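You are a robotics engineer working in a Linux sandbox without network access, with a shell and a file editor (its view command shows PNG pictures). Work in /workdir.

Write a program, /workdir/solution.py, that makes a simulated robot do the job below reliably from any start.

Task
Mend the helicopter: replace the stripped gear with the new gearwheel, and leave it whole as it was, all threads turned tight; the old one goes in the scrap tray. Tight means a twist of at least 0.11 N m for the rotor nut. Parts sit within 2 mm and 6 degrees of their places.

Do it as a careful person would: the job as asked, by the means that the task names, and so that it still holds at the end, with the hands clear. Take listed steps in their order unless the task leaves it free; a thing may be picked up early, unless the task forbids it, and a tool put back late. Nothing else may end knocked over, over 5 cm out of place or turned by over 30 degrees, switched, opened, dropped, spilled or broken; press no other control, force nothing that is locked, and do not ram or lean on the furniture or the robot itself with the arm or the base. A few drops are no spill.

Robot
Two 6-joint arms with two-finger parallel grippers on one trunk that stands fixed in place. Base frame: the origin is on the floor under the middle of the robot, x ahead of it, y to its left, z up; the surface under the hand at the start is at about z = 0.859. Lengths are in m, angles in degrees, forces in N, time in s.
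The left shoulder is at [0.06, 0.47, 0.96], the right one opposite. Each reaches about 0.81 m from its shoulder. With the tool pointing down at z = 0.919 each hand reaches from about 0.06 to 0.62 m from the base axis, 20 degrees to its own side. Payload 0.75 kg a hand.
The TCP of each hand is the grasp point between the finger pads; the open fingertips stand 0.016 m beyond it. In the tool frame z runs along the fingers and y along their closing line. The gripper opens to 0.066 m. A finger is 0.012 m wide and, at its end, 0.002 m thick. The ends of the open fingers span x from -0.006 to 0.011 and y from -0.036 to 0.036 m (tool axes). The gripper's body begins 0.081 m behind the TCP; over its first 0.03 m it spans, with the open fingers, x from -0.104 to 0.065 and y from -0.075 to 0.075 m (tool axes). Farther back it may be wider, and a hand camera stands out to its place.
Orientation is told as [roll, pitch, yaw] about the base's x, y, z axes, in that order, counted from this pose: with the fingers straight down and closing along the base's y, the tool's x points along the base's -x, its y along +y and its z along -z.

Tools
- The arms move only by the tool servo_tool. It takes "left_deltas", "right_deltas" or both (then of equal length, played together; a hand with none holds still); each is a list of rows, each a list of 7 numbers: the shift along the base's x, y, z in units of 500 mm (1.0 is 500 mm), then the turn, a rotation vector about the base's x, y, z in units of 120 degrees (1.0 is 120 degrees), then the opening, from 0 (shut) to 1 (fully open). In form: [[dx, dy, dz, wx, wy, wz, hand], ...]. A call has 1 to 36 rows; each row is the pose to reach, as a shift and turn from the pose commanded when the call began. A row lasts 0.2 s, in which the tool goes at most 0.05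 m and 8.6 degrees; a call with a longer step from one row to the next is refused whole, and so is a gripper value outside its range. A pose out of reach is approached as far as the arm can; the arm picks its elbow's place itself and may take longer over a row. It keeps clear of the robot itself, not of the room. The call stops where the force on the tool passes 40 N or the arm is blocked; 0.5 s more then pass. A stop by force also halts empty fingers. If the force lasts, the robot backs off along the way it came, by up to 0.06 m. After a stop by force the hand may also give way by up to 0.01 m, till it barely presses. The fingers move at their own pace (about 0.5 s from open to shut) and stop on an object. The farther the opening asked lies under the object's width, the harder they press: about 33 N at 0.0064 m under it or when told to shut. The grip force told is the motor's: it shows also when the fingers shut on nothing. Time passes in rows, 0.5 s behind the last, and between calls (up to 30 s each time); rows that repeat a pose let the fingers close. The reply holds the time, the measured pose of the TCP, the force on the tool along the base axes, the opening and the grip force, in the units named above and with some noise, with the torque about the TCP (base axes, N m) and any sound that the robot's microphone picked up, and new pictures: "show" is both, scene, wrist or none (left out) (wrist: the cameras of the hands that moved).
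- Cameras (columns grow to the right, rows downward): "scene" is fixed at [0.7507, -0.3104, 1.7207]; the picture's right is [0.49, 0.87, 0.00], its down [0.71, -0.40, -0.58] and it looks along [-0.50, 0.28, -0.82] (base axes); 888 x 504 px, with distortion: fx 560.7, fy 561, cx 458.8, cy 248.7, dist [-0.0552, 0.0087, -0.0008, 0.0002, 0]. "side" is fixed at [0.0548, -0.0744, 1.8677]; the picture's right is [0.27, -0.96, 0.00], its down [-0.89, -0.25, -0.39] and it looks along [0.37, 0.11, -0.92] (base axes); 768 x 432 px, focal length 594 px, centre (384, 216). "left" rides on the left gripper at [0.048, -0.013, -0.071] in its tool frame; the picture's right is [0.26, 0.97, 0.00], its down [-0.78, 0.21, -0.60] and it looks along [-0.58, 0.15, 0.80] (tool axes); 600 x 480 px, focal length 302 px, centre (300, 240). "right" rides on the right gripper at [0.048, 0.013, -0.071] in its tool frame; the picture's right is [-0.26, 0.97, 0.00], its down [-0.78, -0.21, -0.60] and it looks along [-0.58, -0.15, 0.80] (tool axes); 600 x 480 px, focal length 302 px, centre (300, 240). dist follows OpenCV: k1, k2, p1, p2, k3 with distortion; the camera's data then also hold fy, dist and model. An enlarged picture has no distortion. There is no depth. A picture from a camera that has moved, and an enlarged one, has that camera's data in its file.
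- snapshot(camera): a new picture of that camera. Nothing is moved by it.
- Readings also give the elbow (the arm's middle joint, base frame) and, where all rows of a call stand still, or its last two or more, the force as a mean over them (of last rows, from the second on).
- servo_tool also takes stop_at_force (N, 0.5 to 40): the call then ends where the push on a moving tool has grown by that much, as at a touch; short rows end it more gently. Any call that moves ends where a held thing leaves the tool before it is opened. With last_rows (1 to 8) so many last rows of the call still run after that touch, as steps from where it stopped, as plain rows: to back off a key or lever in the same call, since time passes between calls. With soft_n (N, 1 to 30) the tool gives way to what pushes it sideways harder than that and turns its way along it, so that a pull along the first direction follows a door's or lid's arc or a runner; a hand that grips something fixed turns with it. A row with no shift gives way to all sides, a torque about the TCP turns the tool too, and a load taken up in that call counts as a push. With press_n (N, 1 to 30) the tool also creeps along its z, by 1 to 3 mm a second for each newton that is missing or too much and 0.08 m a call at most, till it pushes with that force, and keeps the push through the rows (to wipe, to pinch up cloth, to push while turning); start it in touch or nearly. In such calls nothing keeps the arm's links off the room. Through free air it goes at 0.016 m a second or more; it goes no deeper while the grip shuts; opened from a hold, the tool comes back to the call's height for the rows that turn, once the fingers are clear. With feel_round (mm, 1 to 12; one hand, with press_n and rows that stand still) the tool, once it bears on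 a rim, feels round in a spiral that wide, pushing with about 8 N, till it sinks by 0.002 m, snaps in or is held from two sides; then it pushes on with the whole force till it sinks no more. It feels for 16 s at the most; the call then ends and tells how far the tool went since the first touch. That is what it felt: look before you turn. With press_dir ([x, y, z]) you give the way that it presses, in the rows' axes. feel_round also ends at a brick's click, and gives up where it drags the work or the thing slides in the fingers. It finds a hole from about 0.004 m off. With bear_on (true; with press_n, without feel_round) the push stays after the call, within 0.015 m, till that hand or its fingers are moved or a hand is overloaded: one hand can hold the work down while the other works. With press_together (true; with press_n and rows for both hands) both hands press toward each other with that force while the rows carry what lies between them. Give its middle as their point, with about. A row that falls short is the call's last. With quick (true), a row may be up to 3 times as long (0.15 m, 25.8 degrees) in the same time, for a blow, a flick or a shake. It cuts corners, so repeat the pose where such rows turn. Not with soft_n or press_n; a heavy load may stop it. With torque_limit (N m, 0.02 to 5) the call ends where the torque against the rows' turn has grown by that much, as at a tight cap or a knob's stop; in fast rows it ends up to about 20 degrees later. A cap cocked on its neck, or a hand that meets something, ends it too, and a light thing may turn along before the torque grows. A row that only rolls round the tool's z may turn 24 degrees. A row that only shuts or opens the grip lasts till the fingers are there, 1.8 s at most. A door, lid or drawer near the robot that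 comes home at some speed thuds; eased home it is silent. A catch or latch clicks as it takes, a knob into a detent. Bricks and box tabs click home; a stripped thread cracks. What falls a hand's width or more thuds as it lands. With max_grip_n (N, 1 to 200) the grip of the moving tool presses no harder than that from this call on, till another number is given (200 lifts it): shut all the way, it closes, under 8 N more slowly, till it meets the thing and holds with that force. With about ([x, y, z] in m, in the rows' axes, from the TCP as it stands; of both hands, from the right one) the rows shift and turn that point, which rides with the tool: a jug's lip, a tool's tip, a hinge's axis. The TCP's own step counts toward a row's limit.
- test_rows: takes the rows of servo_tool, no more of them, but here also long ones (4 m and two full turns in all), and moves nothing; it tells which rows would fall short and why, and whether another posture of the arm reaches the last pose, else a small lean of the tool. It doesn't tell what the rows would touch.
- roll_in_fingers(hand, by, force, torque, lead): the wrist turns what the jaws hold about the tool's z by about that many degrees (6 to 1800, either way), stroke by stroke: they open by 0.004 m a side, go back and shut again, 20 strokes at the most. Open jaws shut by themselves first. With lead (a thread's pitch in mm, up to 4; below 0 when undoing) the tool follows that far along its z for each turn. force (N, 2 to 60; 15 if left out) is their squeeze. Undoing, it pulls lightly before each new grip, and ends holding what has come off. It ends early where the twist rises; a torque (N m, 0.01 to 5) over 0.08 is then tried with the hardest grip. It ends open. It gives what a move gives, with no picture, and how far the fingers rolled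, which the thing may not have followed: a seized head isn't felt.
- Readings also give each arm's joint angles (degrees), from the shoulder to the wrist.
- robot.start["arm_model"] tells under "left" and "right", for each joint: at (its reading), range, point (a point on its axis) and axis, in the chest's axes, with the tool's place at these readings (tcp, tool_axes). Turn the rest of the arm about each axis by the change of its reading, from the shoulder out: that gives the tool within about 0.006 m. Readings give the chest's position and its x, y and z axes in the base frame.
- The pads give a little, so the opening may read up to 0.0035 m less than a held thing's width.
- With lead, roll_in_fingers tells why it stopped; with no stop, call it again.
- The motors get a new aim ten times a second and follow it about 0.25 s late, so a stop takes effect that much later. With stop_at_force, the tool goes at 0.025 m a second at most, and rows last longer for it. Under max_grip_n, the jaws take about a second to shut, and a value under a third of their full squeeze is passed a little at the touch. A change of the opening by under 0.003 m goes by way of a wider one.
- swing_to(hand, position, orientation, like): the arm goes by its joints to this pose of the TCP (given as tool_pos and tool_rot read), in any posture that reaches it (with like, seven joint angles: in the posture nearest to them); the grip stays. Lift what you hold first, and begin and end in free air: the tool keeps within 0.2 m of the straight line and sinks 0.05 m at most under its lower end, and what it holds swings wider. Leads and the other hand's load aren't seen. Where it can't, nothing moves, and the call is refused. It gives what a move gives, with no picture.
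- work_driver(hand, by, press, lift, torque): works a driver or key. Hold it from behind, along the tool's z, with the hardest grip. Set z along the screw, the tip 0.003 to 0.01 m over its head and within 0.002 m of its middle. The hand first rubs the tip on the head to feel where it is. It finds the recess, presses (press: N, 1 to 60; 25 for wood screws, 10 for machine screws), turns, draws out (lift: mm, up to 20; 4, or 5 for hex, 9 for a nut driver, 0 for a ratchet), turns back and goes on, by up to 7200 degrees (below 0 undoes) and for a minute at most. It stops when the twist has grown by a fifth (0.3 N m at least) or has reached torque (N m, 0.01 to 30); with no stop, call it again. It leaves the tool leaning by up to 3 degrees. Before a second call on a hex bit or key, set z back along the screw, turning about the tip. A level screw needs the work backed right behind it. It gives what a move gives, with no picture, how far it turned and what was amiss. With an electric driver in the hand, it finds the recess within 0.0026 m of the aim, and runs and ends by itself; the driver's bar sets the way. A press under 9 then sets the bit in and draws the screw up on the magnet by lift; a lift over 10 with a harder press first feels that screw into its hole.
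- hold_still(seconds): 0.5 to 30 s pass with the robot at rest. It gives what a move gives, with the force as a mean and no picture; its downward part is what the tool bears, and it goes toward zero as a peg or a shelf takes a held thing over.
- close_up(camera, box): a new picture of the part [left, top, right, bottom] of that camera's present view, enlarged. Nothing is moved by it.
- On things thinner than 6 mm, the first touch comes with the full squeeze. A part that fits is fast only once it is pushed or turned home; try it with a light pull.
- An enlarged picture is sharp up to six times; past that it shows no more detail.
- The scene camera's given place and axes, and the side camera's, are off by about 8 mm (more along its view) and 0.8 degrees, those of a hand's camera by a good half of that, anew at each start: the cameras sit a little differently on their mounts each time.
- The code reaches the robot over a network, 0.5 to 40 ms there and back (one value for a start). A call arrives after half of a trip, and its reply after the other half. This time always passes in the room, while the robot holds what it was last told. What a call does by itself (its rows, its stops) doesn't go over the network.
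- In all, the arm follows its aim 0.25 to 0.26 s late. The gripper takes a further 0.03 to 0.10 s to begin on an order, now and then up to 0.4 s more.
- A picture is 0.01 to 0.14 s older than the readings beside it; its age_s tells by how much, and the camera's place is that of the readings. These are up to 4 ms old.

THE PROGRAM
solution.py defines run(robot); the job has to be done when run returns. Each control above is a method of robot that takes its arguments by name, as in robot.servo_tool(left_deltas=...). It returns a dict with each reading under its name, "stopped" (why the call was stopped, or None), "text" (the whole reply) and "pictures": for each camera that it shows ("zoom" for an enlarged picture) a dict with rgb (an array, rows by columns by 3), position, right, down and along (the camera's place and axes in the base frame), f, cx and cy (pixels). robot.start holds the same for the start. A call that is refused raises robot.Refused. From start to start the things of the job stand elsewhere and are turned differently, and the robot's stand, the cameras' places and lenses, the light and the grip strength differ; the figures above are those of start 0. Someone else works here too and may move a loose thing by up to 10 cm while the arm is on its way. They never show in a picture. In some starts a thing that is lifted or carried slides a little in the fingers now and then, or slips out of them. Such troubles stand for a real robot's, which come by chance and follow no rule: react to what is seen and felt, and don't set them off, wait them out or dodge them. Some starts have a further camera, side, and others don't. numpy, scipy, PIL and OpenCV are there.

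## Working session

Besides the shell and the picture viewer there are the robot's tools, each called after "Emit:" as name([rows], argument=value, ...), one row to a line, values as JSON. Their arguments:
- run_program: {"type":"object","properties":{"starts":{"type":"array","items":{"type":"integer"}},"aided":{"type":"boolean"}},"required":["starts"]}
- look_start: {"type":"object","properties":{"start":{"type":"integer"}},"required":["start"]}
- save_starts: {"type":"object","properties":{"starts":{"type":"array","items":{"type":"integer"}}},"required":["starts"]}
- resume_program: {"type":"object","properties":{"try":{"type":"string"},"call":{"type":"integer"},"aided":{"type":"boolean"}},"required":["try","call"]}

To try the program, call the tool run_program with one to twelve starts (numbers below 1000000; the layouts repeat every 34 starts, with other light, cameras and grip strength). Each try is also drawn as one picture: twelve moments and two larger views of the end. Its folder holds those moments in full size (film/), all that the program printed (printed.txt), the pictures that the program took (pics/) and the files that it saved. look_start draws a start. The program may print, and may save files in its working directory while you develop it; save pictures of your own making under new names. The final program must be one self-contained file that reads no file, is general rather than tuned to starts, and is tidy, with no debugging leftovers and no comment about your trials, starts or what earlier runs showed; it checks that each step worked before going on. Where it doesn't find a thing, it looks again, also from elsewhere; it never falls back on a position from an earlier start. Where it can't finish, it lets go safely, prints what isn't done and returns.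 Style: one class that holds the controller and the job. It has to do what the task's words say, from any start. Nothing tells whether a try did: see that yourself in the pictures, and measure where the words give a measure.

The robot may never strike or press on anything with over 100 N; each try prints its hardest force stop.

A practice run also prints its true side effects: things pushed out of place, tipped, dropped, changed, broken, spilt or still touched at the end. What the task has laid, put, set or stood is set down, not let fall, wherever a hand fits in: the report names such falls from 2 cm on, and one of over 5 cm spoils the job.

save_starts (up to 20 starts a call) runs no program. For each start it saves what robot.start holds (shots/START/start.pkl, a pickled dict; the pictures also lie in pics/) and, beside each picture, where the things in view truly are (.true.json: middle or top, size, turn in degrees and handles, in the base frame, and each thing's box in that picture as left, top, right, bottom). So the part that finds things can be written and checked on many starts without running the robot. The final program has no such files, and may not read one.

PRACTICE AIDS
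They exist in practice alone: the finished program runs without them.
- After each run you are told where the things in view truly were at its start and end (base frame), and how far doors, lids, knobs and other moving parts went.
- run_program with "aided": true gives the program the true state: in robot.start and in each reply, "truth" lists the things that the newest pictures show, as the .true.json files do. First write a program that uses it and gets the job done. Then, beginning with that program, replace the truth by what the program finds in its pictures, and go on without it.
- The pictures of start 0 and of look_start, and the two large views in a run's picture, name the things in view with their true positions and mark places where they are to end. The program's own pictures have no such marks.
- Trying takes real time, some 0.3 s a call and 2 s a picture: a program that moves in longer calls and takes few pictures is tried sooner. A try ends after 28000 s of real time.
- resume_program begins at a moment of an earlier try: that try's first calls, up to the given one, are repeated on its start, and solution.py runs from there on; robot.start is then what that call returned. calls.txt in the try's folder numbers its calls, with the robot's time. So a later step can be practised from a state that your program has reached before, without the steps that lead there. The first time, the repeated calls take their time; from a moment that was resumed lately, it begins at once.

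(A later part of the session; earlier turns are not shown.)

```bash
cd /workdir/src; cat d_pictures.py e_class.py
```

```text
# ---------------------------------------------------------------- pictures

def camera_pose(picture):
    axes = np.array([picture["right"], picture["down"], picture["along"]]).T
    return frame(np.array(picture["position"]) * 1e3, Rotation.from_matrix(axes).as_matrix())


def make_view(picture, camera):
    rgb, f = picture["rgb"], picture["f"]
    centre = np.array([picture["cx"], picture["cy"]]) - 0.5
    if picture.get("dist") is not None:
        lens = np.array([[f, 0, centre[0]], [0, picture.get("fy", f), centre[1]], [0, 0, 1]])
        ideal = np.array([[f, 0, centre[0]], [0, f, centre[1]], [0, 0, 1]])
        rgb = cv2.undistort(rgb, lens, np.array(picture["dist"], float), None, ideal)
    r, g, b = cv2.split(np.log(cv2.GaussianBlur(rgb.astype(np.float32), (0, 0), 0.9) + 40))
    tones = np.dstack([(r + g + b) / 3, r - g, 0.7 * ((r + g) / 2 - b)])
    bright = tones[..., 0] >= np.percentile(tones[..., 0], 70)
    tones -= np.median(tones[bright], axis=0)
    return SimpleNamespace(camera=camera, rgb=rgb, tones=tones, f=f, centre=centre,
                           size=np.array(rgb.shape[1::-1]))


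def project(view, points):
    return view.centre + view.f * points[..., :2] / np.maximum(points[..., 2:], 1e-3)


def sample(image, pixels, border=cv2.BORDER_REPLICATE):
    pixels = pixels.astype(np.float32)
    return cv2.remap(image, pixels[..., 0], pixels[..., 1], cv2.INTER_LINEAR, borderMode=border)


def steps_along(view, pixels, normals, reach):
    """The strongest colour steps along each normal: their offsets in pixels, and weights."""
    offsets = np.arange(-reach - 2.0, reach + 2.5)
    rays = pixels[:, None] + offsets[None, :, None] * normals[:, None]
    aside = normals[:, None, ::-1] * [1, -1]
    profile = sum(sample(view.tones, rays + k * aside) for k in (-1.5, 0, 1.5)) / 3
    slope = norm(profile[:, 2:] - profile[:, :-2], axis=2) / 2
    a, b, c = slope[:, :-2], slope[:, 1:-1], slope[:, 2:]
    peaks = np.where((b > a) & (b >= c), b, 0)
    places = offsets[2:-2] + np.clip((a - c) / np.minimum(2 * (a - 2 * b + c), -1e-9), -0.5, 0.5)
    best = np.argsort(-peaks, axis=1)[:, :4]
    peaks = np.take_along_axis(peaks, best, 1)
    weights = np.clip((peaks - 0.008) / 0.03, 0, 1) * (0.5 + 0.5 * np.clip(peaks / 0.15, 0, 1))
    return np.take_along_axis(places, best, 1), weights


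def tint(tones, colour):
    """How much, from 0 to 1, the tones are of a colour; the bright bench counts as white."""
    red, yellow = tones[..., 1], tones[..., 2]
    amounts = {"red": red / 0.35, "blue": -yellow / 0.18, "yellow": (yellow - np.abs(red) / 2) / 0.12,
               "plain": 1.5 - np.hypot(red, yellow) / 0.12}
    return np.clip(amounts[colour], 0, 1)


def direction(normals):
    return np.round(np.arctan2(normals[:, 1], normals[:, 0]) / (np.pi / 8)).astype(int) % 8


def edge_maps(tones, width):
    """For eight directions, how much like an edge the picture is about each pixel."""
    gx, gy = cv2.Sobel(tones, -1, 1, 0) / 8, cv2.Sobel(tones, -1, 0, 1) / 8
    xx, xy, yy = (gx * gx).sum(2), (gx * gy).sum(2), (gy * gy).sum(2)
    strength = np.clip((np.sqrt(xx + yy) - 0.008) / 0.04, 0, 1)
    maps = []
    for angle in np.arange(8) * np.pi / 8:
        c, s = float(np.cos(angle)), float(np.sin(angle))
        edge = ((c * c * xx + 2 * c * s * xy + s * s * yy) / (xx + yy + 1e-9)) ** 3 * strength
        edge = cv2.GaussianBlur(cv2.dilate(edge, np.ones((2 * width + 1,) * 2)), (0, 0), max(width, 0.7))
        maps.append(edge - 0.7 * cv2.blur(edge, (41, 41)))
    return np.array(maps)


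# ---------------------------------------------------------------- controller and job

SIDES = ("left", "right")
BENCH = 868.0  # nominal height of the work board
CRUISE = 168.0  # fingers and loads travel this high over it
LIGHT_GRIP, GRIP, FIRM_GRIP = 6.0, 25.0, 200.0  # N: to carry, to draw off or fit, to turn the nut
STROKE = 300.0  # degrees that the wrist turns the nut in one grip
THREAD_TURNS = 6.0  # from the nut's seat to where it comes off
TIGHT = 0.11  # N m
ASIDES = [(0, 0)] * 2 + [polar(radius, angle)[:2] for radius in (0.9, 1.6) for angle in (0, 180, 90, 270)]
MAP_LOW, MAP_SIZE, MAP_GRAIN = np.array([180.0, -500.0]), np.array([180, 520]), 3.0


class Mechanic:
    """Keeps one estimate of arms, cameras and things, moves by it, and does the repair."""

    def __init__(self, robot):
        self.robot = robot
        self.random = np.random.default_rng(0)
        self.arms = {side: make_arm(robot.start, side) for side in SIDES}
        self.nodes = {}
        self.doubt = np.zeros((0, 0))
        self.take_readings(robot.start)
        for side, arm in self.arms.items():
            arm.mount = inv(forward(arm, arm.joints)[0]) @ camera_pose(robot.start["pictures"][side])
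            self.distrust(side)
        self.refresh_hands()
        self.place("scene camera", None, camera_pose(robot.start["pictures"]["scene"]), spread(8, 0.8))
        self.bench = BENCH
        self.bare = np.zeros(MAP_SIZE[::-1], bool)
        self.home = None
        self.nut_turns = 0.0
        self.twists = []

    # ------------------------------------------------------------ the estimate

    def place(self, name, parent, pose, sigma):
        """Put a thing at a pose in its parent's frame, forgetting what was known of it."""
        if name in self.nodes:
            slot = self.nodes[name].slot
        else:
            slot = slice(len(self.doubt), len(self.doubt) + 6)
            self.doubt = np.pad(self.doubt, (0, 6))
        self.nodes[name] = SimpleNamespace(parent=parent, pose=pose, slot=slot)
        self.doubt[slot, :] = self.doubt[:, slot] = 0
        self.loosen(name, sigma)

    def loosen(self, name, sigma):
        slot = self.nodes[name].slot
        self.doubt[slot, slot] += np.diag(sigma ** 2)

    def distrust(self, side):
        """Forget what is known of the errors in an arm's readings and its camera's mount."""
        self.arms[side].offset[:] = 0
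        self.place(f"{side} arm", None, None, np.radians([1.0, 0.6, 0.6, 2.5, 2.5, 2.5]))
        self.place(f"{side} camera", side, self.arms[side].mount, spread(4, 0.5))

    def stand(self, name, pose, mm, degrees, height=0.0):
        """Believe a thing to stand upright on the bench, under a pose."""
        place = (*pose[:2, 3], self.bench + height)
        self.place(name, None, upright(place, heading(pose)), spread((mm, mm, 1), (0.1, 0.1, degrees)))

    def thread(self, name, height, degrees=0.0):
        """Believe a part to be on the mast."""
        self.place(name, "helicopter", upright((0, 0, height), degrees), spread(0.2, (0.2, 0.2, 1)))

    def on_mast(self, name):
        return inv(self.pose("helicopter")) @ self.pose(name)

    def load(self, side):
        return (self.group(side)[1:] or [None])[0]

    def chain(self, name):
        """A thing's pose in the base frame, and the twist that each unknown gives it."""
        if name is None:
            return np.eye(4), np.zeros((6, len(self.doubt)))
        node = self.nodes[name]
        pose, slopes = self.chain(node.parent)
        if node.pose is None:
            arm = self.arms[name.split()[0]]
            pose, slopes[:, node.slot] = forward(arm, arm.joints + arm.offset)
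        else:
            pose = pose @ node.pose
            slopes[:, node.slot] = adjoint(pose)
        return pose, slopes

    def pose(self, name):
        return self.chain(name)[0]

    def group(self, name):
        """A thing and the parts that sit on it."""
        return [name] + [n for n in THINGS if n in self.nodes and self.nodes[n].parent == name]

    def correct(self, step):
        for name, node in self.nodes.items():
            if node.pose is None:
                self.arms[name.split()[0]].offset += step[node.slot]
            else:
                node.pose = node.pose @ twist(step[node.slot])

    def remember(self):
        return ({name: SimpleNamespace(**vars(node)) for name, node in self.nodes.items()},
                [arm.offset.copy() for arm in self.arms.values()], self.doubt.copy())

    def recall(self, memory):
        nodes, offsets, doubt = memory
        self.nodes = {name: SimpleNamespace(**vars(node)) for name, node in nodes.items()}
        self.doubt = doubt.copy()
        for arm, offset in zip(self.arms.values(), offsets):
            arm.offset = offset.copy()

    # ------------------------------------------------------------ seeing

    def photograph(self, camera):
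        reply = self.robot.snapshot(camera=camera)
        return make_view(reply["pictures"][camera], f"{camera} camera")

    def enlarge(self, view, point, times):
        half = view.size / times / 2
        middle = np.clip(project(view, carry(inv(self.pose(view.camera)), point)), half, view.size - half)
        corners = np.r_[middle - half, middle + half].tolist()
        reply = self.robot.close_up(camera=view.camera.split()[0], box=corners)
        return make_view(reply["pictures"]["zoom"], view.camera)

    def edges_in_sight(self, view, name, alone=False):
        """Where the edges of a thing should show, and how they move with the unknowns."""
        shape, (pose, slopes) = SHAPES[name], self.chain(name)
        camera, camera_slopes = self.chain(view.camera)
        eye, to_camera = camera[:3, 3], inv(camera)
        local = outline(shape, carry(inv(pose), eye))
        points = carry(pose, local)
        seen = carry(to_camera, points)
        pixels = project(view, seen)
        along = project(view, carry(to_camera @ pose, local + 0.1 * shape.along)) - pixels
        good = (seen[:, 2] > 10) & (norm(along, axis=1) * seen[:, 2] / view.f > 0.03)
        if not alone:
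            good &= (pixels > 3).all(1) & (pixels < view.size - 4).all(1)
        for other in [name] if alone else [n for n in self.nodes if n in SHAPES]:
            into = inv(self.pose(other))
            skin = -1.0 if "finger" in other and other != name else 0.35
            good[good] = ~hidden(SHAPES[other], carry(into, points[good]), carry(into, eye), skin)
        points, seen, normals = points[good], seen[good], unit(along[good])[:, ::-1] * [-1, 1]
        pull = np.c_[normals, -(normals * seen[:, :2]).sum(1) / seen[:, 2]] * (view.f / seen[:, 2:])
        pull = pull @ camera[:3, :3].T
        return SimpleNamespace(local=local[good], pixels=pixels[good], normals=normals,
                               slopes=np.c_[pull, np.cross(points, pull)] @ (slopes - camera_slopes))

    def fit(self, views, names, widths=(4, 2.5, 1.5, 1.0), head_start=None):
        """Refine the estimate so that the things' edges fall on edges in the views."""
        total = np.zeros(len(self.doubt)) if head_start is None else head_start.copy()
        self.correct(total)
        identity, firmness = np.eye(len(total)), np.zeros_like(self.doubt)
        for width in widths:
            found = [(view, self.edges_in_sight(view, name)) for view in views for name in names]
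            found = [(e.slopes, *steps_along(view, e.pixels, e.normals, int(3 * width + 2)))
                     for view, e in found if len(e.pixels)]
            if not found:
                return
            slopes, offsets, weights = (np.vstack(column) for column in zip(*found))
            sigma = np.clip(1.5 * np.sqrt((slopes @ self.doubt * slopes).sum(1)), 1.0, width)
            step = np.zeros_like(total)
            for _ in range(4):
                left = offsets - (slopes @ step)[:, None]
                share = weights * np.exp(-0.5 * (left / sigma[:, None]) ** 2)
                mass = share.sum(1)
                miss = (share * left).sum(1) / (mass + 1e-9) + slopes @ (step + total)
                trust = mass / (mass + 0.15) / (1.8 * sigma) ** 2
                firmness = slopes.T @ (slopes * trust[:, None])
                step = solve(identity + self.doubt @ firmness, self.doubt @ (slopes.T @ (trust * miss))) - total
            self.correct(step)
            total += step
        self.doubt = solve(identity + self.doubt @ firmness, self.doubt)
        self.doubt = (self.doubt + self.doubt.T) / 2

    def match(self, view, names):
        """How well the things' edges show where they are believed to be."""
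        if not hasattr(view, "sharp"):
            view.sharp = edge_maps(view.tones, 0)
        scores = []
        for name in names:
            edges = self.edges_in_sight(view, name)
            u, v = np.round(edges.pixels).astype(int).T
            scores += list(view.sharp[direction(edges.normals), v, u])
        return np.sum(scores) / max(len(scores), 25)

    def guesses(self, view, names, count=3):
        """Likely corrections of the estimate, found by trying many against the view's edges."""
        if not hasattr(view, "soft"):
            view.soft = edge_maps(view.tones, 2)
        (pose, slopes), (camera, camera_slopes) = self.chain(names[0]), self.chain(view.camera)
        edges = [self.edges_in_sight(view, name, alone=len(names) == 1) for name in names]
        points = np.vstack([carry(inv(pose) @ self.pose(n), e.local) for n, e in zip(names, edges)])
        layers = direction(np.vstack([e.normals for e in edges]))
        if len(points) < 10:
            return []
        some = self.random.permutation(len(points))[:160]
        points, layers = points[some].astype(np.float32), layers[some]
        slopes = inv(adjoint(pose)) @ (slopes - camera_slopes)
        covariance = slopes @ self.doubt @ slopes.T + np.diag(spread(0.05, 0.02) ** 2)
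        root, seen = np.linalg.cholesky(covariance), inv(camera) @ pose
        maps = np.pad(view.soft, ((0, 0), (1, 1), (1, 1)))

        def score(draws):
            steps = draws @ root.T
            axes = (seen[:3, :3] @ Rotation.from_rotvec(steps[:, 3:]).as_matrix()).astype(np.float32)
            spots = points @ axes.transpose(0, 2, 1) + carry(seen, steps[:, :3])[:, None].astype(np.float32)
            pixels = np.clip(project(view, spots) + 1.5, 0, view.size + 1).astype(np.int32)
            return maps[layers, pixels[..., 1], pixels[..., 0]].mean(1) - 0.002 * (draws ** 2).sum(1)

        draws = self.random.normal(size=(12000, 6)) * 1.3
        scores = np.concatenate([score(some) for some in np.split(draws, 6)])
        best = np.argsort(-scores)[:40]
        draws, scores = draws[best], scores[best]
        for stride in (0.4, 0.25, 0.15, 0.1, 0.06, 0.03):
            trials = draws[:, None] + stride * self.random.normal(size=(len(draws), 40, 6))
            trials[:, 0] = draws
            scores = score(trials.reshape(-1, 6)).reshape(len(draws), -1)
            draws, scores = trials[np.arange(len(draws)), scores.argmax(1)], scores.max(1)
        chosen = []
        for step in draws[np.argsort(-scores)] @ root.T:
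            pixels = project(view, carry(seen @ twist(step), points))
            if len(chosen) < count and all(np.median(norm(pixels - p, axis=1)) > 4 for _, p in chosen):
                chosen.append((step, pixels))
        return [self.doubt @ slopes.T @ solve(covariance, step) for step, _ in chosen]

    def lock(self, view, names):
        """Search widely for things that stand together, keep the best fit and rate it."""
        memory = self.remember()
        results = [(0.0, memory)]
        for guess in self.guesses(view, names):
            self.fit([view], names, head_start=guess)
            results.append((self.match(view, names), self.remember()))
            self.recall(memory)
        score, memory = max(results, key=lambda result: result[0])
        self.recall(memory)
        return score

    def sight_fingers(self, side):
        """Find how the hand camera is mounted from the dark outline of the fingers."""
        view = self.photograph(side)
        light = cv2.GaussianBlur(view.tones[..., 0], (0, 0), 1.5)
        camera = self.nodes[view.camera]
        fingers, points, normals = [f"{side} finger 1", f"{side} finger -1"], [], []
        for name in fingers:
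            edges = self.edges_in_sight(view, name, alone=True)
            seen = inv(camera.pose) @ self.nodes[name].pose
            inside = project(view, carry(seen, [3, 6 * int(name.split()[-1]), -4]))
            outward = np.sign(((edges.pixels - inside) * edges.normals).sum(1))
            points.append(carry(seen, edges.local))
            normals.append(edges.normals * outward[:, None])
        grid = np.stack(np.meshgrid(*[np.arange(-12, 12.1)] * 3), -1).reshape(-1, 3)
        pixels, normals = project(view, np.vstack(points) - grid[:, None]), np.vstack(normals)
        contrast = sample(light, pixels + 4 * normals) - sample(light, pixels - 4 * normals)
        guess = np.zeros(len(self.doubt))
        guess[camera.slot][:3] = grid[np.clip(contrast, -0.6, 0.6).mean(1).argmax()]
        self.fit([view], fingers, head_start=guess)
        return self.match(view, fingers)
```

```bash
cd /workdir/src; cat f_finding.py g_moving.py
```

```text
    # ------------------------------------------------------------ finding

    def overhead(self, view, low, size, grain, height):
        """The view's tones on a level grid above the bench, and where it covers the grid."""
        xs, ys = np.meshgrid(*(low[k] + grain * np.arange(size[k]) for k in (0, 1)))
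        seen = carry(inv(self.pose(view.camera)), np.dstack([xs, ys, 0 * xs + self.bench + height]))
        pixels = np.clip(project(view, seen), -10, 2000)
        return sample(view.tones, pixels), ((pixels > 2) & (pixels < view.size - 3)).all(2)

    def template(self, name):
        """Edges of a thing and its parts as seen from above, and the points that show colours."""
        eye, marks = np.array([0, 0, 1e4]), []
        poses = {n: inv(self.pose(name)) @ self.pose(n) for n in self.group(name)}
        for part, pose in poses.items():
            shape, about = SHAPES[part], THINGS[part]
            points = carry(pose, outline(shape, eye))
            normals = np.cross(shape.along @ pose[:3, :3].T, [0, 0, 1])
            good = norm(normals, axis=1) > 0.7
            for other, place in poses.items():
                good &= ~hidden(SHAPES[other], carry(inv(place), points), eye, 0.35)
            marks += [(point, normal, None) for point, normal in zip(points[good], normals[good])]
        marks = [marks[k] for k in self.random.permutation(len(marks))[:140]]
        for part, pose in poses.items():
            marks += [(point, np.zeros(3), THINGS[part].colour) for point in carry(pose, THINGS[part].paint)]
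        return marks

    def scan(self, view, name, middle, reach, count=3):
        """Likely poses of a thing that stands on the bench within reach (x, y) of the middle."""
        marks = self.template(name)
        radius = max(norm(point[:2]) for point, _, _ in marks)
        grain = 3.0 if radius > 100 else 1.5
        pad, size = int(radius / grain) + 2, (2 * np.broadcast_to(reach, 2) / grain).astype(int)
        low = np.asarray(middle[:2]) - reach
        headings = np.arange(0, THINGS[name].period, np.degrees(2.5 * grain / radius))
        scores = np.zeros((len(headings), size[1], size[0]), np.float32)
        paints = sum(colour is not None for _, _, colour in marks)
        for level in {round(point[2] / 5) for point, _, _ in marks}:
            points, normals, colours = zip(*(mark for mark in marks if round(mark[0][2] / 5) == level))
            tones, covered = self.overhead(view, low - pad * grain, size + 2 * pad, grain, np.mean(points, 0)[2])
            edges = edge_maps(tones, 1) * covered / (len(marks) - paints)
            tints = {colour: tint(tones, colour) * covered * (0.3 / paints) for colour in colours if colour}
            for score, degrees in zip(scores, headings):
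                pose = upright(degrees=degrees)
                spots = np.round(carry(pose, points)[:, :2] / grain).astype(int) + pad
                for (u, v), layer, colour in zip(spots, direction(carry(pose, normals)), colours):
                    score += (tints[colour] if colour else edges[layer])[v:v + size[1], u:u + size[0]]
        best, found = scores.max(0), []
        for _ in range(count):
            v, u = np.unravel_index(best.argmax(), best.shape)
            place = (*(low + grain * np.array([u, v])), self.bench)
            found.append((best[v, u], upright(place, headings[scores[:, v, u].argmax()])))
            cv2.circle(best, (int(u), int(v)), int(25 / grain), -1, -1)
        return found

    def trials(self, view, name, reach):
        """Fit a thing to a view in ever bolder ways; yields how well it shows after each."""
        names, memory, parent = self.group(name), self.remember(), self.nodes[name].parent
        slack = {None: spread((1, 1, 0.03), (0.01, 0.01, 1)),
                 "helicopter": spread((0, 0, 0.5), (0, 0, 1.5))}.get(parent, spread(0.35, 0.7))
        self.loosen(name, slack)
        self.fit([view], names)
        yield self.match(view, names)
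        self.recall(memory)
        self.loosen(name, 6 * slack)
        yield self.lock(view, names)
        self.recall(memory)
        if parent == "helicopter" or "rotor head" in names:
            spinning = name if parent else "rotor head"
            self.loosen(spinning, spread(0, (0, 0, 30)))
            self.lock(view, [spinning])
            self.loosen(name, slack)
            self.fit([view], names)
            yield self.match(view, names)
            self.recall(memory)
        for _, pose in self.scan(view, name, self.pose(name)[:, 3], reach) if reach else ():
            if self.vacant(name, pose):
                self.stand(name, pose, 10, 3)
                yield self.lock(view, names)
                self.recall(memory)

    def vacant(self, name, pose):
        """Whether no other known thing stands where this one seems to be."""
        return all(norm(self.pose(other)[:2, 3] - pose[:2, 3]) > 25 for other in THINGS
                   if other in self.nodes and self.nodes[other].parent is None
                   and other != name and "scrap tray" not in (name, other))

    def confirm(self, view, name, reach=0, least=0.33):
        """Refine a thing's pose from a view; where it doesn't show, nothing changes."""
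        kept = memory = self.remember()
        bar = min(least, 0.27)  # right where the thing is expected, less proof will do
        for score in self.trials(view, name, reach):
            if score > bar:
                bar, kept = score + 0.04, self.remember()
            if score > 0.47:
                break
            bar = max(bar, least)
        self.recall(kept)
        return kept is not memory

    def viewpoint(self, side, name, swerve):
        """A tool pose, swerve degrees round the shoulder, from which the camera faces a thing."""
        arm, target = self.arms[side], self.pose(name)[:3, 3]
        radius = min(norm((target - arm.shoulder)[:2]) - 45, 480)
        x, y, _ = arm.shoulder + polar(radius, azimuth(arm, target) + swerve)
        return pointing_down((x, y, self.bench + 215), np.degrees(np.arctan2(target[1] - y, target[0] - x)))

    def sweep(self, side):
        """Views of the whole bench that a hand can reach."""
        arm = self.arms[side]
        for aside in (-440, -410, -280, -140, 0, 140, 280, 410, 440):
            place = (min(330, arm.shoulder[0] + np.sqrt(480 ** 2 - aside ** 2)), arm.shoulder[1] + aside)
            if -350 < place[1] < 800:
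                self.travel(side, pointing_down((*place, self.bench + 235), aside / (20 if abs(aside) < 440 else 7)))
                yield self.photograph(side)

    def leads(self, side, name):
        """Places where a lost thing may be: from the scene camera, then from a sweep of the bench."""
        self.rest(side)
        yield from self.overview(self.photograph("scene"), name)
        for view in self.sweep(side):
            for score, pose in self.scan(view, name, self.pose(side)[:2, 3] + (120, 0), 180, 1):
                if score > 0.55:
                    yield pose

    def overview(self, view, name):
        return [pose for _, pose in self.scan(view, name, (430, 200), np.array([230, 720]))]

    def visit(self, side, name, swerves):
        for swerve in swerves:
            self.travel(side, self.viewpoint(side, name, swerve))
            if self.confirm(self.photograph(side), name, reach=140):
                return True
        return False

    def find(self, side, name):
        """Look for a thing on the bench where it is believed to be, then everywhere."""
        self.open_empty_hands()
        if self.visit(side, name, (0, 10, -10)):
            return
        for pose in self.leads(side, name):
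            if self.vacant(name, pose):
                self.stand(name, pose, 15, 3)
                if self.visit(side, name, (0,)):
                    return
        raise RuntimeError(f"the {name} is nowhere to be seen")

    def look(self, side, name=None, closely=False):
        """Refine the poses of a thing and of what the hand holds; a thing that has gone is sought."""
        view, load = self.photograph(side), self.load(side)
        base = name and (self.nodes[name].parent or name)
        if load:
            self.confirm(view, load, least=0.2)
        if base and not self.confirm(view, base):
            self.find(side, base)
            raise InterruptedError(f"the {base} was not where it had been")
        if base != name and not self.confirm(view, name, least=0.2):
            self.stand(name, self.pose(name), 15, 3)
            self.find(side, name)
            raise InterruptedError(f"the {name} was not on the mast")
        if closely:
            self.look_closely(view, load or name, (self.group(base) if base else []) + self.group(side)[1:])

    def look_closely(self, view, middle, names):
        self.fit([self.enlarge(view, carry(self.pose(middle), (0, 0, 8)), 2.2)], names)

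    def chart(self, view):
        """Note where a view shows bare bench."""
        tones, covered = self.overhead(view, MAP_LOW, MAP_SIZE, MAP_GRAIN, 0)
        slope = norm(np.dstack([cv2.Sobel(tones, -1, 1, 0), cv2.Sobel(tones, -1, 0, 1)]), axis=2) / 8
        plain = covered & (slope < 0.045) & (tones[..., 0] > -0.9) & (tint(tones, "plain") > 0.2)
        plain = cv2.morphologyEx(plain.astype(np.uint8), cv2.MORPH_OPEN, np.ones((3, 3)))
        count, patches = cv2.connectedComponents(plain, connectivity=4)
        if count > 1:
            known = np.flatnonzero(np.bincount(patches[self.bare], minlength=count)[1:] > 150)
            self.bare |= np.isin(patches - 1, [*known, np.bincount(patches.ravel())[1:].argmax()])

    # ------------------------------------------------------------ moving

    def take_readings(self, reply):
        self.reply = reply
        for side, arm in self.arms.items():
            axes = Rotation.from_euler("xyz", reply[f"{side}_tool_rot"], degrees=True).as_matrix()
            pose = frame(np.array(reply[f"{side}_tool_pos"]) * 1e3, axes @ DOWN)
            arm.joints = backward(arm, pose, np.radians(reply[f"{side}_joint angles"])[JOINTS])
            arm.width = reply[f"{side}_width"] * 1e3

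    def refresh_hands(self):
        for side, arm in self.arms.items():
            self.place(side, f"{side} arm", np.eye(4), spread(0.3, 0.12))
            for s in (1, -1):
                self.place(f"{side} finger {s}", side, frame((0, s * arm.width / 2, 0)), spread((0, 0.3, 0), 0))

    def command(self, tool, **arguments):
        self.take_readings(getattr(self.robot, tool)(**arguments))
        self.refresh_hands()
        return self.reply

    def play(self, side, aims, degrees_a_row=8, **options):
        """Send the arm through commanded poses."""
        arm, limit = self.arms[side], np.array([45.0, np.radians(degrees_a_row)])
        rows, last = [], arm.aim
        for aim in aims:
            step = gap(aim, last)
            count = int(np.ceil(max(1, *(norm(step.reshape(2, 3), axis=1) / limit))))
            rows += [moved(last, step * (k + 1) / count) for k in range(count)]
            last = aim
        while rows:
            deltas = []
            while rows and len(deltas) < 36:
                delta = gap(rows[0], arm.aim) / np.repeat([500, np.radians(120)], 3)
                if norm(delta.reshape(2, 3), axis=1).max() > 0.95:
                    break
                deltas.append([*delta.tolist(), arm.opening])
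                last = rows.pop(0)
            stopped = self.command("servo_tool", **{f"{side}_deltas": deltas}, **options)["stopped"]
            arm.aim = last
            if not stopped and norm(gap(last, aim_for(arm, arm.joints))[:3]) > 30:
                stopped = "it fell short"
            if stopped:
                self.command("hold_still", seconds=1.0)
                arm.way[:], arm.astray = 0, True
                arm.aim = aim_for(arm, arm.joints)
            name = self.load(side)
            if name and arm.width < THINGS[name].across - 5:
                self.release(name)
                raise InterruptedError(f"the {name} slipped out of the fingers")
            if stopped:
                raise InterruptedError(f"the {side} arm stopped: {stopped}")

    def round_mast(self, name):
        x, y, z = self.on_mast(name)[:3, 3]
        return np.hypot(x, y) < 4 and z < MAST_TOP + 10

    def release(self, name):
        """Believe a part that has left the hand to have sunk straight down."""
        if self.round_mast(name):
            self.thread(name, THREAD_TOP if name == "nut" else THINGS[name].seat, heading(self.on_mast(name)))
        else:
            self.stand(name, self.pose(name), 15, 10)

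    def glide(self, side, *goals, pace=25.0, free=True):
        """Move the tool straight through poses, at pace mm a row, leading each joint by its friction."""
        arm, aims = self.arms[side], []
        joints = arm.joints + arm.offset
        start = forward(arm, joints)[0]
        self.loosen(f"{side} arm", np.full(6, np.radians(0.006) * np.sqrt(norm(gap(goals[-1], start)[:3]))))
        for goal in goals:
            step = gap(goal, start)
            count = int(np.ceil(max(1, norm(step[:3]) / pace, norm(step[3:]) * 200 / pace)))
            for k in range(count):
                pose = moved(start, step * (k + 1) / count)
                if headroom(arm, pose) < -30:
                    raise RuntimeError(f"the {side} arm does not reach so far")
                ahead = backward(arm, raised(pose, min(0, headroom(arm, pose))), joints)
                moving = np.abs(ahead - joints) > np.radians(0.06) / count
                arm.way = np.where(moving, np.sign(ahead - joints), arm.way)
                joints = ahead
                aims.append(aim_for(arm, joints - arm.offset))
            start = goal
        self.play(side, aims + aims[-1:] * 3)
        if free:
            miss = np.clip(arm.joints + arm.offset - joints, -0.01, 0.01)
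            arm.trim = np.clip(arm.trim + 0.35 * miss, -0.012, 0.012)

    def cruising(self, side, pose):
        """The pose raised so that fingers and load clear everything, as far as the arm reaches."""
        load, points = self.load(side), FINGERTIP[None]
        if load:
            points = np.vstack([points, carry(self.nodes[load].pose, THINGS[load].bulk)])
        rise = max(0.0, self.bench + CRUISE - carry(pose, points)[:, 2].min())
        return raised(pose, min(rise, headroom(self.arms[side], pose)))

    def travel(self, side, goal):
        """Rise, and go over everything to above a pose; the wrist never rolls through its limit."""
        arm = self.arms[side]
        if arm.astray:
            self.glide(side, self.cruising(side, self.pose(side)), pace=8, free=False)
            self.swing(side, forward(arm, arm.joints)[0], np.degrees(np.insert(arm.joints, 2, 0)))
        start = self.pose(side)
        spin = (wrist_roll(arm, goal) + azimuth(arm, goal[:3, 3])
                - wrist_roll(arm, start) - azimuth(arm, start[:3, 3]))
        step = gap(goal, moved(start, spread(0, (0, 0, spin))))
        lean = (turn([0, 0, np.radians(-spin)]) @ step[3:])
        count = int(np.ceil(max(1, norm(step[:2]) / 24, abs(spin) / 7, np.degrees(norm(lean)) / 5)))
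        self.glide(side, *(
            self.cruising(side, moved(moved(start, np.r_[step[:3], lean] * share), spread(0, (0, 0, spin * share))))
            for share in (0, 0, *np.linspace(0, 1, count + 1))))

    def swing(self, side, aim, posture):
        """Command a pose outright, so that the steps that follow count from a known one."""
        arm = self.arms[side]
        angles = Rotation.from_matrix(aim[:3, :3] @ DOWN).as_euler("xyz", degrees=True)
        arm.astray = False
        self.command("swing_to", hand=side, position=(aim[:3, 3] / 1e3).tolist(), orientation=angles.tolist(),
                     like=[float(angle) for angle in posture])
        arm.aim, arm.trim = aim, np.zeros(6)

    def rest(self, side):
        """Go high and to the side, out of the way of the other arm and the scene camera."""
        arm, outward = self.arms[side], 25 if side == "left" else -25
        goal = pointing_down((*(arm.shoulder + polar(260, outward))[:2], BENCH + 280), outward)
        if arm.aim is None:
            self.swing(side, goal, (-25, -15, 0, 90, 0, 105, 0))
        else:
            self.travel(side, goal)

    def roll(self, side, degrees):
        """Turn the wrist alone, counterclockwise as seen from above."""
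        arm = self.arms[side]
        count = 1 + int(abs(degrees) / 20.5)
        aims = [arm.aim @ upright(degrees=-degrees * (k + 1) / count) for k in range(count)]
        arm.way[5] = np.sign(degrees * forward(arm, arm.joints)[1][5, 5])
        self.play(side, aims + aims[-1:] * 2, degrees_a_row=23)

    def bear(self, side, newtons):
        """Lean down on what the hand holds or touches; with 0, neither push nor pull."""
        arm = self.arms[side]
        pose, screws = forward(arm, arm.joints + arm.offset)
        levers = -(adjoint(frame(-pose[:3, 3])) @ screws)[2] / 1e3
        arm.way = np.where(np.abs(levers) > 0.08, np.sign(levers * newtons), 0)
        step = gap(aim_for(arm, arm.joints + newtons * levers / STIFFNESS), arm.aim)
        self.play(side, [moved(arm.aim, step * share) for share in (0.4, 0.7, 1.0)])

    def set_jaws(self, side, width, **options):
        arm = self.arms[side]
        arm.opening = float(np.clip(width / 66, 0, 1))
        self.play(side, [arm.aim] * 4, **options)

    def open_empty_hands(self):
        for side, arm in self.arms.items():
            if arm.opening == 0 and not self.load(side):
                self.set_jaws(side, arm.width + 16)

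    def settle(self, side, goal, within=1.0, level=1.8):
        """Bring the fingertips to rest at the goal, coming slowly from above."""
        for lenience in (1, 1, 1, 1.2, 1.5, 2, 2.5, 3):
            miss = carry(self.pose(side), FINGERTIP) - carry(goal, FINGERTIP)
            aside, above = norm(miss[:2]), miss[2]
            if aside < within * lenience and abs(above) < level + lenience - 1:
                return
            if abs(above) < level:
                self.glide(side, raised(goal, above), pace=0.5)
                continue
            if above < 4:
                self.glide(side, raised(goal, 6), pace=4)
            self.glide(side, goal, pace=1.0)
        raise InterruptedError(f"the {side} hand does not get to its place")
```

```bash
cd /workdir/src; cat h_handling.py
```

```text
    # ------------------------------------------------------------ handling parts

    def surroundings(self, *ignored):
        """Points on all known things but the ignored ones."""
        names = [name for name in THINGS if name in self.nodes and name not in ignored]
        return np.vstack([np.zeros(3)] + [carry(self.pose(name), THINGS[name].bulk) for name in names])

    def merit(self, side, pose, name, obstacles):
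        """How well a tool pose suits a part: room for the hand, reach to spare and an easy wrist."""
        arm = self.arms[side]
        spare, roll = headroom(arm, pose), abs(wrist_roll(arm, pose))
        if spare < 20 or roll > 155:
            return -1e3
        x, y, z = carry(inv(pose), obstacles).T
        room = min(np.hypot(np.maximum(np.maximum(back - x, x - front), 0),
                            np.maximum(np.abs(y) - half, 0))[z < bottom + 6].min(initial=25)
                   for back, front, half, bottom in hand_boxes(THINGS[name].across + 16))
        short = max(0.0, self.bench + CRUISE + 12 - pose[2, 3] - spare)
        return room + 3 * min(room - 8, 0) - 0.12 * short - 0.03 * roll

    def grip_pose(self, name, degrees, lean):
        """The tool's pose on a part; degrees count from the heading of a square part."""
        about, pose = THINGS[name], self.pose(name)
        height = about.grip + 6 * np.sin(np.radians(lean))
        degrees += heading(pose) if about.square else 0
        tip = FINGERTIP * (name != "nut", 1, 1)  # the nut is held on the wrist's own axis
        return pointing_down(pose[:3, 3] + (0, 0, height), degrees, lean) @ frame(-tip)

    def choose_grip(self, side, name):
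        about, mounted = THINGS[name], self.nodes[name].parent == "helicopter"
        obstacles = self.surroundings(*(self.group("helicopter") if mounted else [name]))
        turns = range(-90, 270, about.period if about.period == 180 else 60) if about.square else range(0, 360, 10)

        def worth(grip):
            odd = about.square and grip[0] != -90
            return self.merit(side, self.grip_pose(name, *grip), name, obstacles) - 0.2 * grip[1] - 8 * odd

        stretching = (side, name) == ("left", "old gear")  # it has to go to the middle of the bench
        leans = (18,) if stretching else about.leans
        grip = max(((degrees, lean) for degrees in turns for lean in leans), key=worth)
        if worth(grip) < -500:
            raise RuntimeError(f"the {name} is out of reach")
        return grip

    def approach(self, side, name, goal):
        """Bring the open fingers round a part; goal gives the tool's pose from the latest estimate."""
        self.set_jaws(side, THINGS[name].across + 16)
        self.travel(side, goal())
        self.look(side, name)
        self.glide(side, raised(goal(), 16), pace=8)
        self.look(side, name)
        self.glide(side, goal(), pace=1.5)
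        self.settle(side, goal())

    def close_on(self, side, name, newtons):
        self.bear(side, 0)
        self.set_jaws(side, 0, max_grip_n=newtons)
        if abs(self.arms[side].width + 1 - THINGS[name].across) > 4:
            raise InterruptedError(f"the fingers missed the {name}")
        if self.nodes[name].parent and carry(inv(self.pose(name)) @ self.pose(side), FINGERTIP)[2] < 0.7:
            raise InterruptedError(f"the fingers reach below the {name}")

    def take_hold(self, side, name):
        """From now on a part goes with the hand, in the middle between the pads."""
        hold = inv(self.pose(side)) @ self.pose(name)
        hold[1, 3] = 0
        self.place(name, side, hold, spread((1, 0.3, 1), 1.5))

    def pick(self, side, name):
        """Grip a part and draw it off the mast, or lift it from the bench."""
        grip = self.choose_grip(side, name)
        self.approach(side, name, lambda: self.grip_pose(name, *grip))
        mounted = self.nodes[name].parent == "helicopter"
        self.close_on(side, name, GRIP if mounted else LIGHT_GRIP)
        self.take_hold(side, name)
        start = self.pose(side)
        rise = MAST_TOP + 8 - self.on_mast(name)[2, 3] if mounted else 30
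        self.glide(side, raised(start, 8), pace=2, free=False)
        self.glide(side, raised(start, min(rise, headroom(self.arms[side], start))), pace=5, free=False)
        self.set_jaws(side, 0, max_grip_n=LIGHT_GRIP)
        self.look(side, "helicopter" if mounted else None, closely=True)

    def holding(self, name, pose):
        """The tool's pose that puts a held part at a pose."""
        return pose @ inv(self.nodes[name].pose)

    def room_map(self, name):
        """How far each cell of the bench is from its edge and from other things."""
        bare = self.bare.astype(np.uint8)
        for other in THINGS:
            if other in self.nodes and other != name:
                for body in SHAPES[other].solids:
                    cells = (carry(self.pose(other), body.corners)[:, :2] - MAP_LOW) / MAP_GRAIN
                    cv2.fillConvexPoly(bare, cv2.convexHull(cells.round().astype(np.int32)), 0)
        return cv2.distanceTransform(np.pad(bare, 1), cv2.DIST_L2, 5)[1:-1, 1:-1] * MAP_GRAIN

    def reaches(self, side, place):
        arm = self.arms[side]
        return headroom(arm, pointing_down(place, azimuth(arm, place), 20)) > 70

    def choose_spot(self, side, name, shared):
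        """A free place for a held part: one that both hands reach, or else one out of their way."""
        room, obstacles, mast = self.room_map(name), self.surroundings(name), self.pose("helicopter")
        cells = np.argwhere(room[::3, ::3] > 10)[:, ::-1] * 3
        places = MAP_LOW + cells * MAP_GRAIN
        if shared:
            cost = 0.25 * np.max([norm(places - arm.shoulder[:2], axis=1) for arm in self.arms.values()], axis=0)
        else:
            cost = 0.12 * norm(places - mast[:2, 3], axis=1) + np.maximum(200 - places[:, 1], 0)
        options = []
        for degrees in heading(mast) + np.arange(0, 360, 90 if THINGS[name].square else 30):
            outline_cells = np.round(carry(upright(degrees=degrees), THINGS[name].bulk)[:, :2] / MAP_GRAIN)
            u, v = np.clip(cells[:, None] + np.unique(outline_cells.astype(int), axis=0), 0, MAP_SIZE - 1).T
            margin = room[v, u].min(0)
            worth = np.minimum(margin, 14 if shared else 36) - cost - 1e3 * (margin < 5)
            for k in np.argsort(-worth)[:150:2]:
                spot = upright((*places[k], self.bench), degrees)
                if not shared or self.reaches("right", spot[:3, 3]):
                    options.append((worth[k] + self.merit(side, self.holding(name, spot), name, obstacles), spot))
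        worth, spot = max(options, key=lambda option: option[0], default=(-1e3, None))
        if worth < -500:
            raise RuntimeError(f"there is no free place for the {name}")
        return spot

    def set_down(self, side, name, spot, target=None):
        """Lower a held part until it stands at spot(), let go, and see that it stays."""
        self.travel(side, self.holding(name, spot()))
        if target:
            self.look(side, target)
        self.glide(side, self.holding(name, raised(spot(), 34 if target else 14)))
        self.look(side, target)
        cell = (spot()[:2, 3] - MAP_LOW) / MAP_GRAIN
        self.bare[np.hypot(*(np.indices(self.bare.shape)[::-1].T - cell).T) < 6] = False
        self.glide(side, self.holding(name, raised(spot(), -3)), pace=1.5, free=False)
        if self.pose(name)[2, 3] > spot()[2, 3] + 4:
            raise InterruptedError(f"something is in the way of the {name}")
        self.bear(side, 0)
        self.stand(name, self.pose(name), 1.5, 3, spot()[2, 3] - self.bench)
        self.let_go(side, name)
        self.look(side, name)

    def let_go(self, side, name):
        self.set_jaws(side, THINGS[name].across + 16)
        self.glide(side, raised(self.pose(side), min(35, headroom(self.arms[side], self.pose(side)))), pace=6)

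    def easiest_turn(self, side, name, pose, obstacles):
        """Of the headings at which a held part looks the same, the one that suits the hand."""
        about = THINGS[name]
        return max(range(0, 360, about.period), key=lambda degrees: (
            self.merit(side, self.holding(name, pose @ upright(degrees=degrees)), name, obstacles)
            - 20 * (about.square and degrees != 0)))

    def over_mast(self, name, height, degrees, aside=(0, 0)):
        """The tool's pose that puts a held part at a height on the mast."""
        return self.holding(name, self.pose("helicopter") @ upright((*aside, height), degrees))

    def line_up(self, name, degrees, aside):
        self.look("left", "helicopter", closely=True)
        self.settle("left", self.over_mast(name, MAST_TOP + 5, degrees, aside), within=0.8, level=3)
        self.set_jaws("left", 0, max_grip_n=GRIP)

    def sinks_to(self, name, height, degrees, aside=(0, 0)):
        """Press a held part lightly down the mast; returns whether it got to the height."""
        self.glide("left", self.over_mast(name, height - 4, degrees, aside), pace=1.2, free=False)
        return self.on_mast(name)[2, 3] < height + 1.5

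    def slide_on(self, name, degrees):
        """Put the part that the left hand holds over the mast and carry it down to its seat."""
        seat = THINGS[name].seat
        self.travel("left", self.over_mast(name, MAST_TOP + 6, degrees))
        for aside in ASIDES:
            self.line_up(name, degrees, aside)
            if self.sinks_to(name, MAST_TOP - 5, degrees, aside):
                break
            self.glide("left", self.over_mast(name, MAST_TOP + 9, degrees), pace=4, free=False)
        else:
            raise InterruptedError(f"the {name} did not find the mast")
        for aside in ASIDES * 2:
            if self.sinks_to(name, THREAD_FOOT - 5, degrees, aside):
                break
            self.glide("left", self.over_mast(name, THREAD_FOOT + 5, degrees), pace=2, free=False)
        else:
            raise InterruptedError(f"the {name} catches on the thread")
        self.glide("left", self.over_mast(name, seat + 16, degrees), pace=3, free=False)
        self.look("left", "helicopter")
        for spin in (0, 1.2, -1.2, 2.5, -2.5, 4, -4):
            self.glide("left", self.over_mast(name, seat + 13, degrees + spin), pace=2, free=False)
            if self.sinks_to(name, seat + 0.5, degrees + spin):
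                return
        raise InterruptedError(f"the {name} did not go down to its seat")

    # ------------------------------------------------------------ turning the nut

    def nut_pose(self, roll):
        """The tool's pose on the nut, the wrist's axis along the mast and the fingers clear of the head."""
        pose = self.grip_pose("nut", azimuth(self.arms["left"], self.pose("nut")[:3, 3]) + roll, 0)
        return raised(pose, max(0, THREAD_TOP - self.fingertip_height(pose)))

    def fingertip_height(self, pose):
        return carry(inv(self.pose("helicopter")) @ pose, FINGERTIP)[2]

    def grip_nut(self, roll):
        self.approach("left", "nut", lambda: self.nut_pose(roll))
        self.close_on("left", "nut", FIRM_GRIP)

    def regrip_nut(self, roll):
        self.set_jaws("left", THINGS["nut"].across + 11)
        if self.fingertip_height(self.pose("left")) < THREAD_TOP - 2:
            self.glide("left", raised(self.pose("left"), 5), pace=2)
        self.roll("left", roll - wrist_roll(self.arms["left"], self.pose("left")))
        self.loosen("rotor head", spread(0, (0, 0, 2)))
        self.look("left", "nut")
        self.settle("left", self.nut_pose(roll))
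        self.close_on("left", "nut", FIRM_GRIP)

    def turn_nut(self, degrees):
        """Roll the gripped nut along its thread, and note the wrist's twist where it tightens."""
        turns = degrees / 360
        height = self.on_mast("nut")[2, 3] + turns * (THREAD_TOP - THREAD_FOOT) / THREAD_TURNS
        self.thread("nut", np.clip(height, THREAD_FOOT, THREAD_TOP))
        self.nut_turns += turns
        self.roll("left", degrees)
        if degrees < 0:
            self.twists.append(self.reply["left_wrist_torque"][2])

    def stroke(self, degrees):
        """One long turn, leaning on the nut and nudging the helicopter back to where it stood."""
        drift = self.pose("helicopter")[:2, 3] - self.home
        if norm(drift) > 6:
            self.glide("left", frame((*unit(drift) * -2.0, 0)) @ self.pose("left"), pace=1, free=False)
        self.bear("left", 4)
        self.turn_nut(degrees)
        self.bear("left", 0)

    def height_of_held_nut(self):
        view = self.photograph("left")
        if not self.confirm(view, "helicopter"):
            return np.nan
        self.look_closely(view, "nut", self.group("helicopter"))
        return self.on_mast("nut")[2, 3]

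    def comes_off(self):
        """Pull lightly on the gripped nut; if it leaves the mast, the hand keeps it."""
        start, height = self.pose("left"), self.on_mast("nut")[2, 3]
        self.take_hold("left", "nut")
        before = self.height_of_held_nut()
        self.glide("left", raised(start, 8), pace=2, free=False)
        self.loosen("helicopter", spread((1, 1, 2), 0))
        rise = self.height_of_held_nut() - before
        self.stand("helicopter", self.pose("helicopter"), 1, 1)
        if rise > 3:
            self.nut_turns = THREAD_TURNS
            return True
        self.thread("nut", height)
        self.glide("left", start, pace=2, free=False)
        if np.isnan(rise):
            raise InterruptedError("the helicopter does not show under the nut")
        return False

    def dragged(self, degrees):
        """Whether the helicopter has turned with the nut, away from a heading."""
        self.loosen("helicopter", spread(0, (0, 0, 4)))
        self.look("left", "helicopter")
        return wrap(degrees - heading(self.pose("helicopter"))) > 2.5

    def creep(self, newtons):
        """Turn the nut on in short steps, leaning on it; once it resists, returns the twist beyond friction."""
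        arm, start, reached = self.arms["left"], heading(self.pose("helicopter")), None
        self.bear("left", newtons)
        while (reached is None and wrist_roll(arm, self.pose("left")) > -STROKE / 2
               and self.fingertip_height(self.pose("left")) > THREAD_FOOT + 1):
            self.turn_nut(-6)
            felt = np.mean(self.twists[-2:]) - np.median(self.twists)
            if felt > 1.7 * TIGHT or ((felt > TIGHT / 2 or len(self.twists) % 4 == 0) and self.dragged(start)):
                reached = felt
        self.bear("left", 0)
        return reached
```

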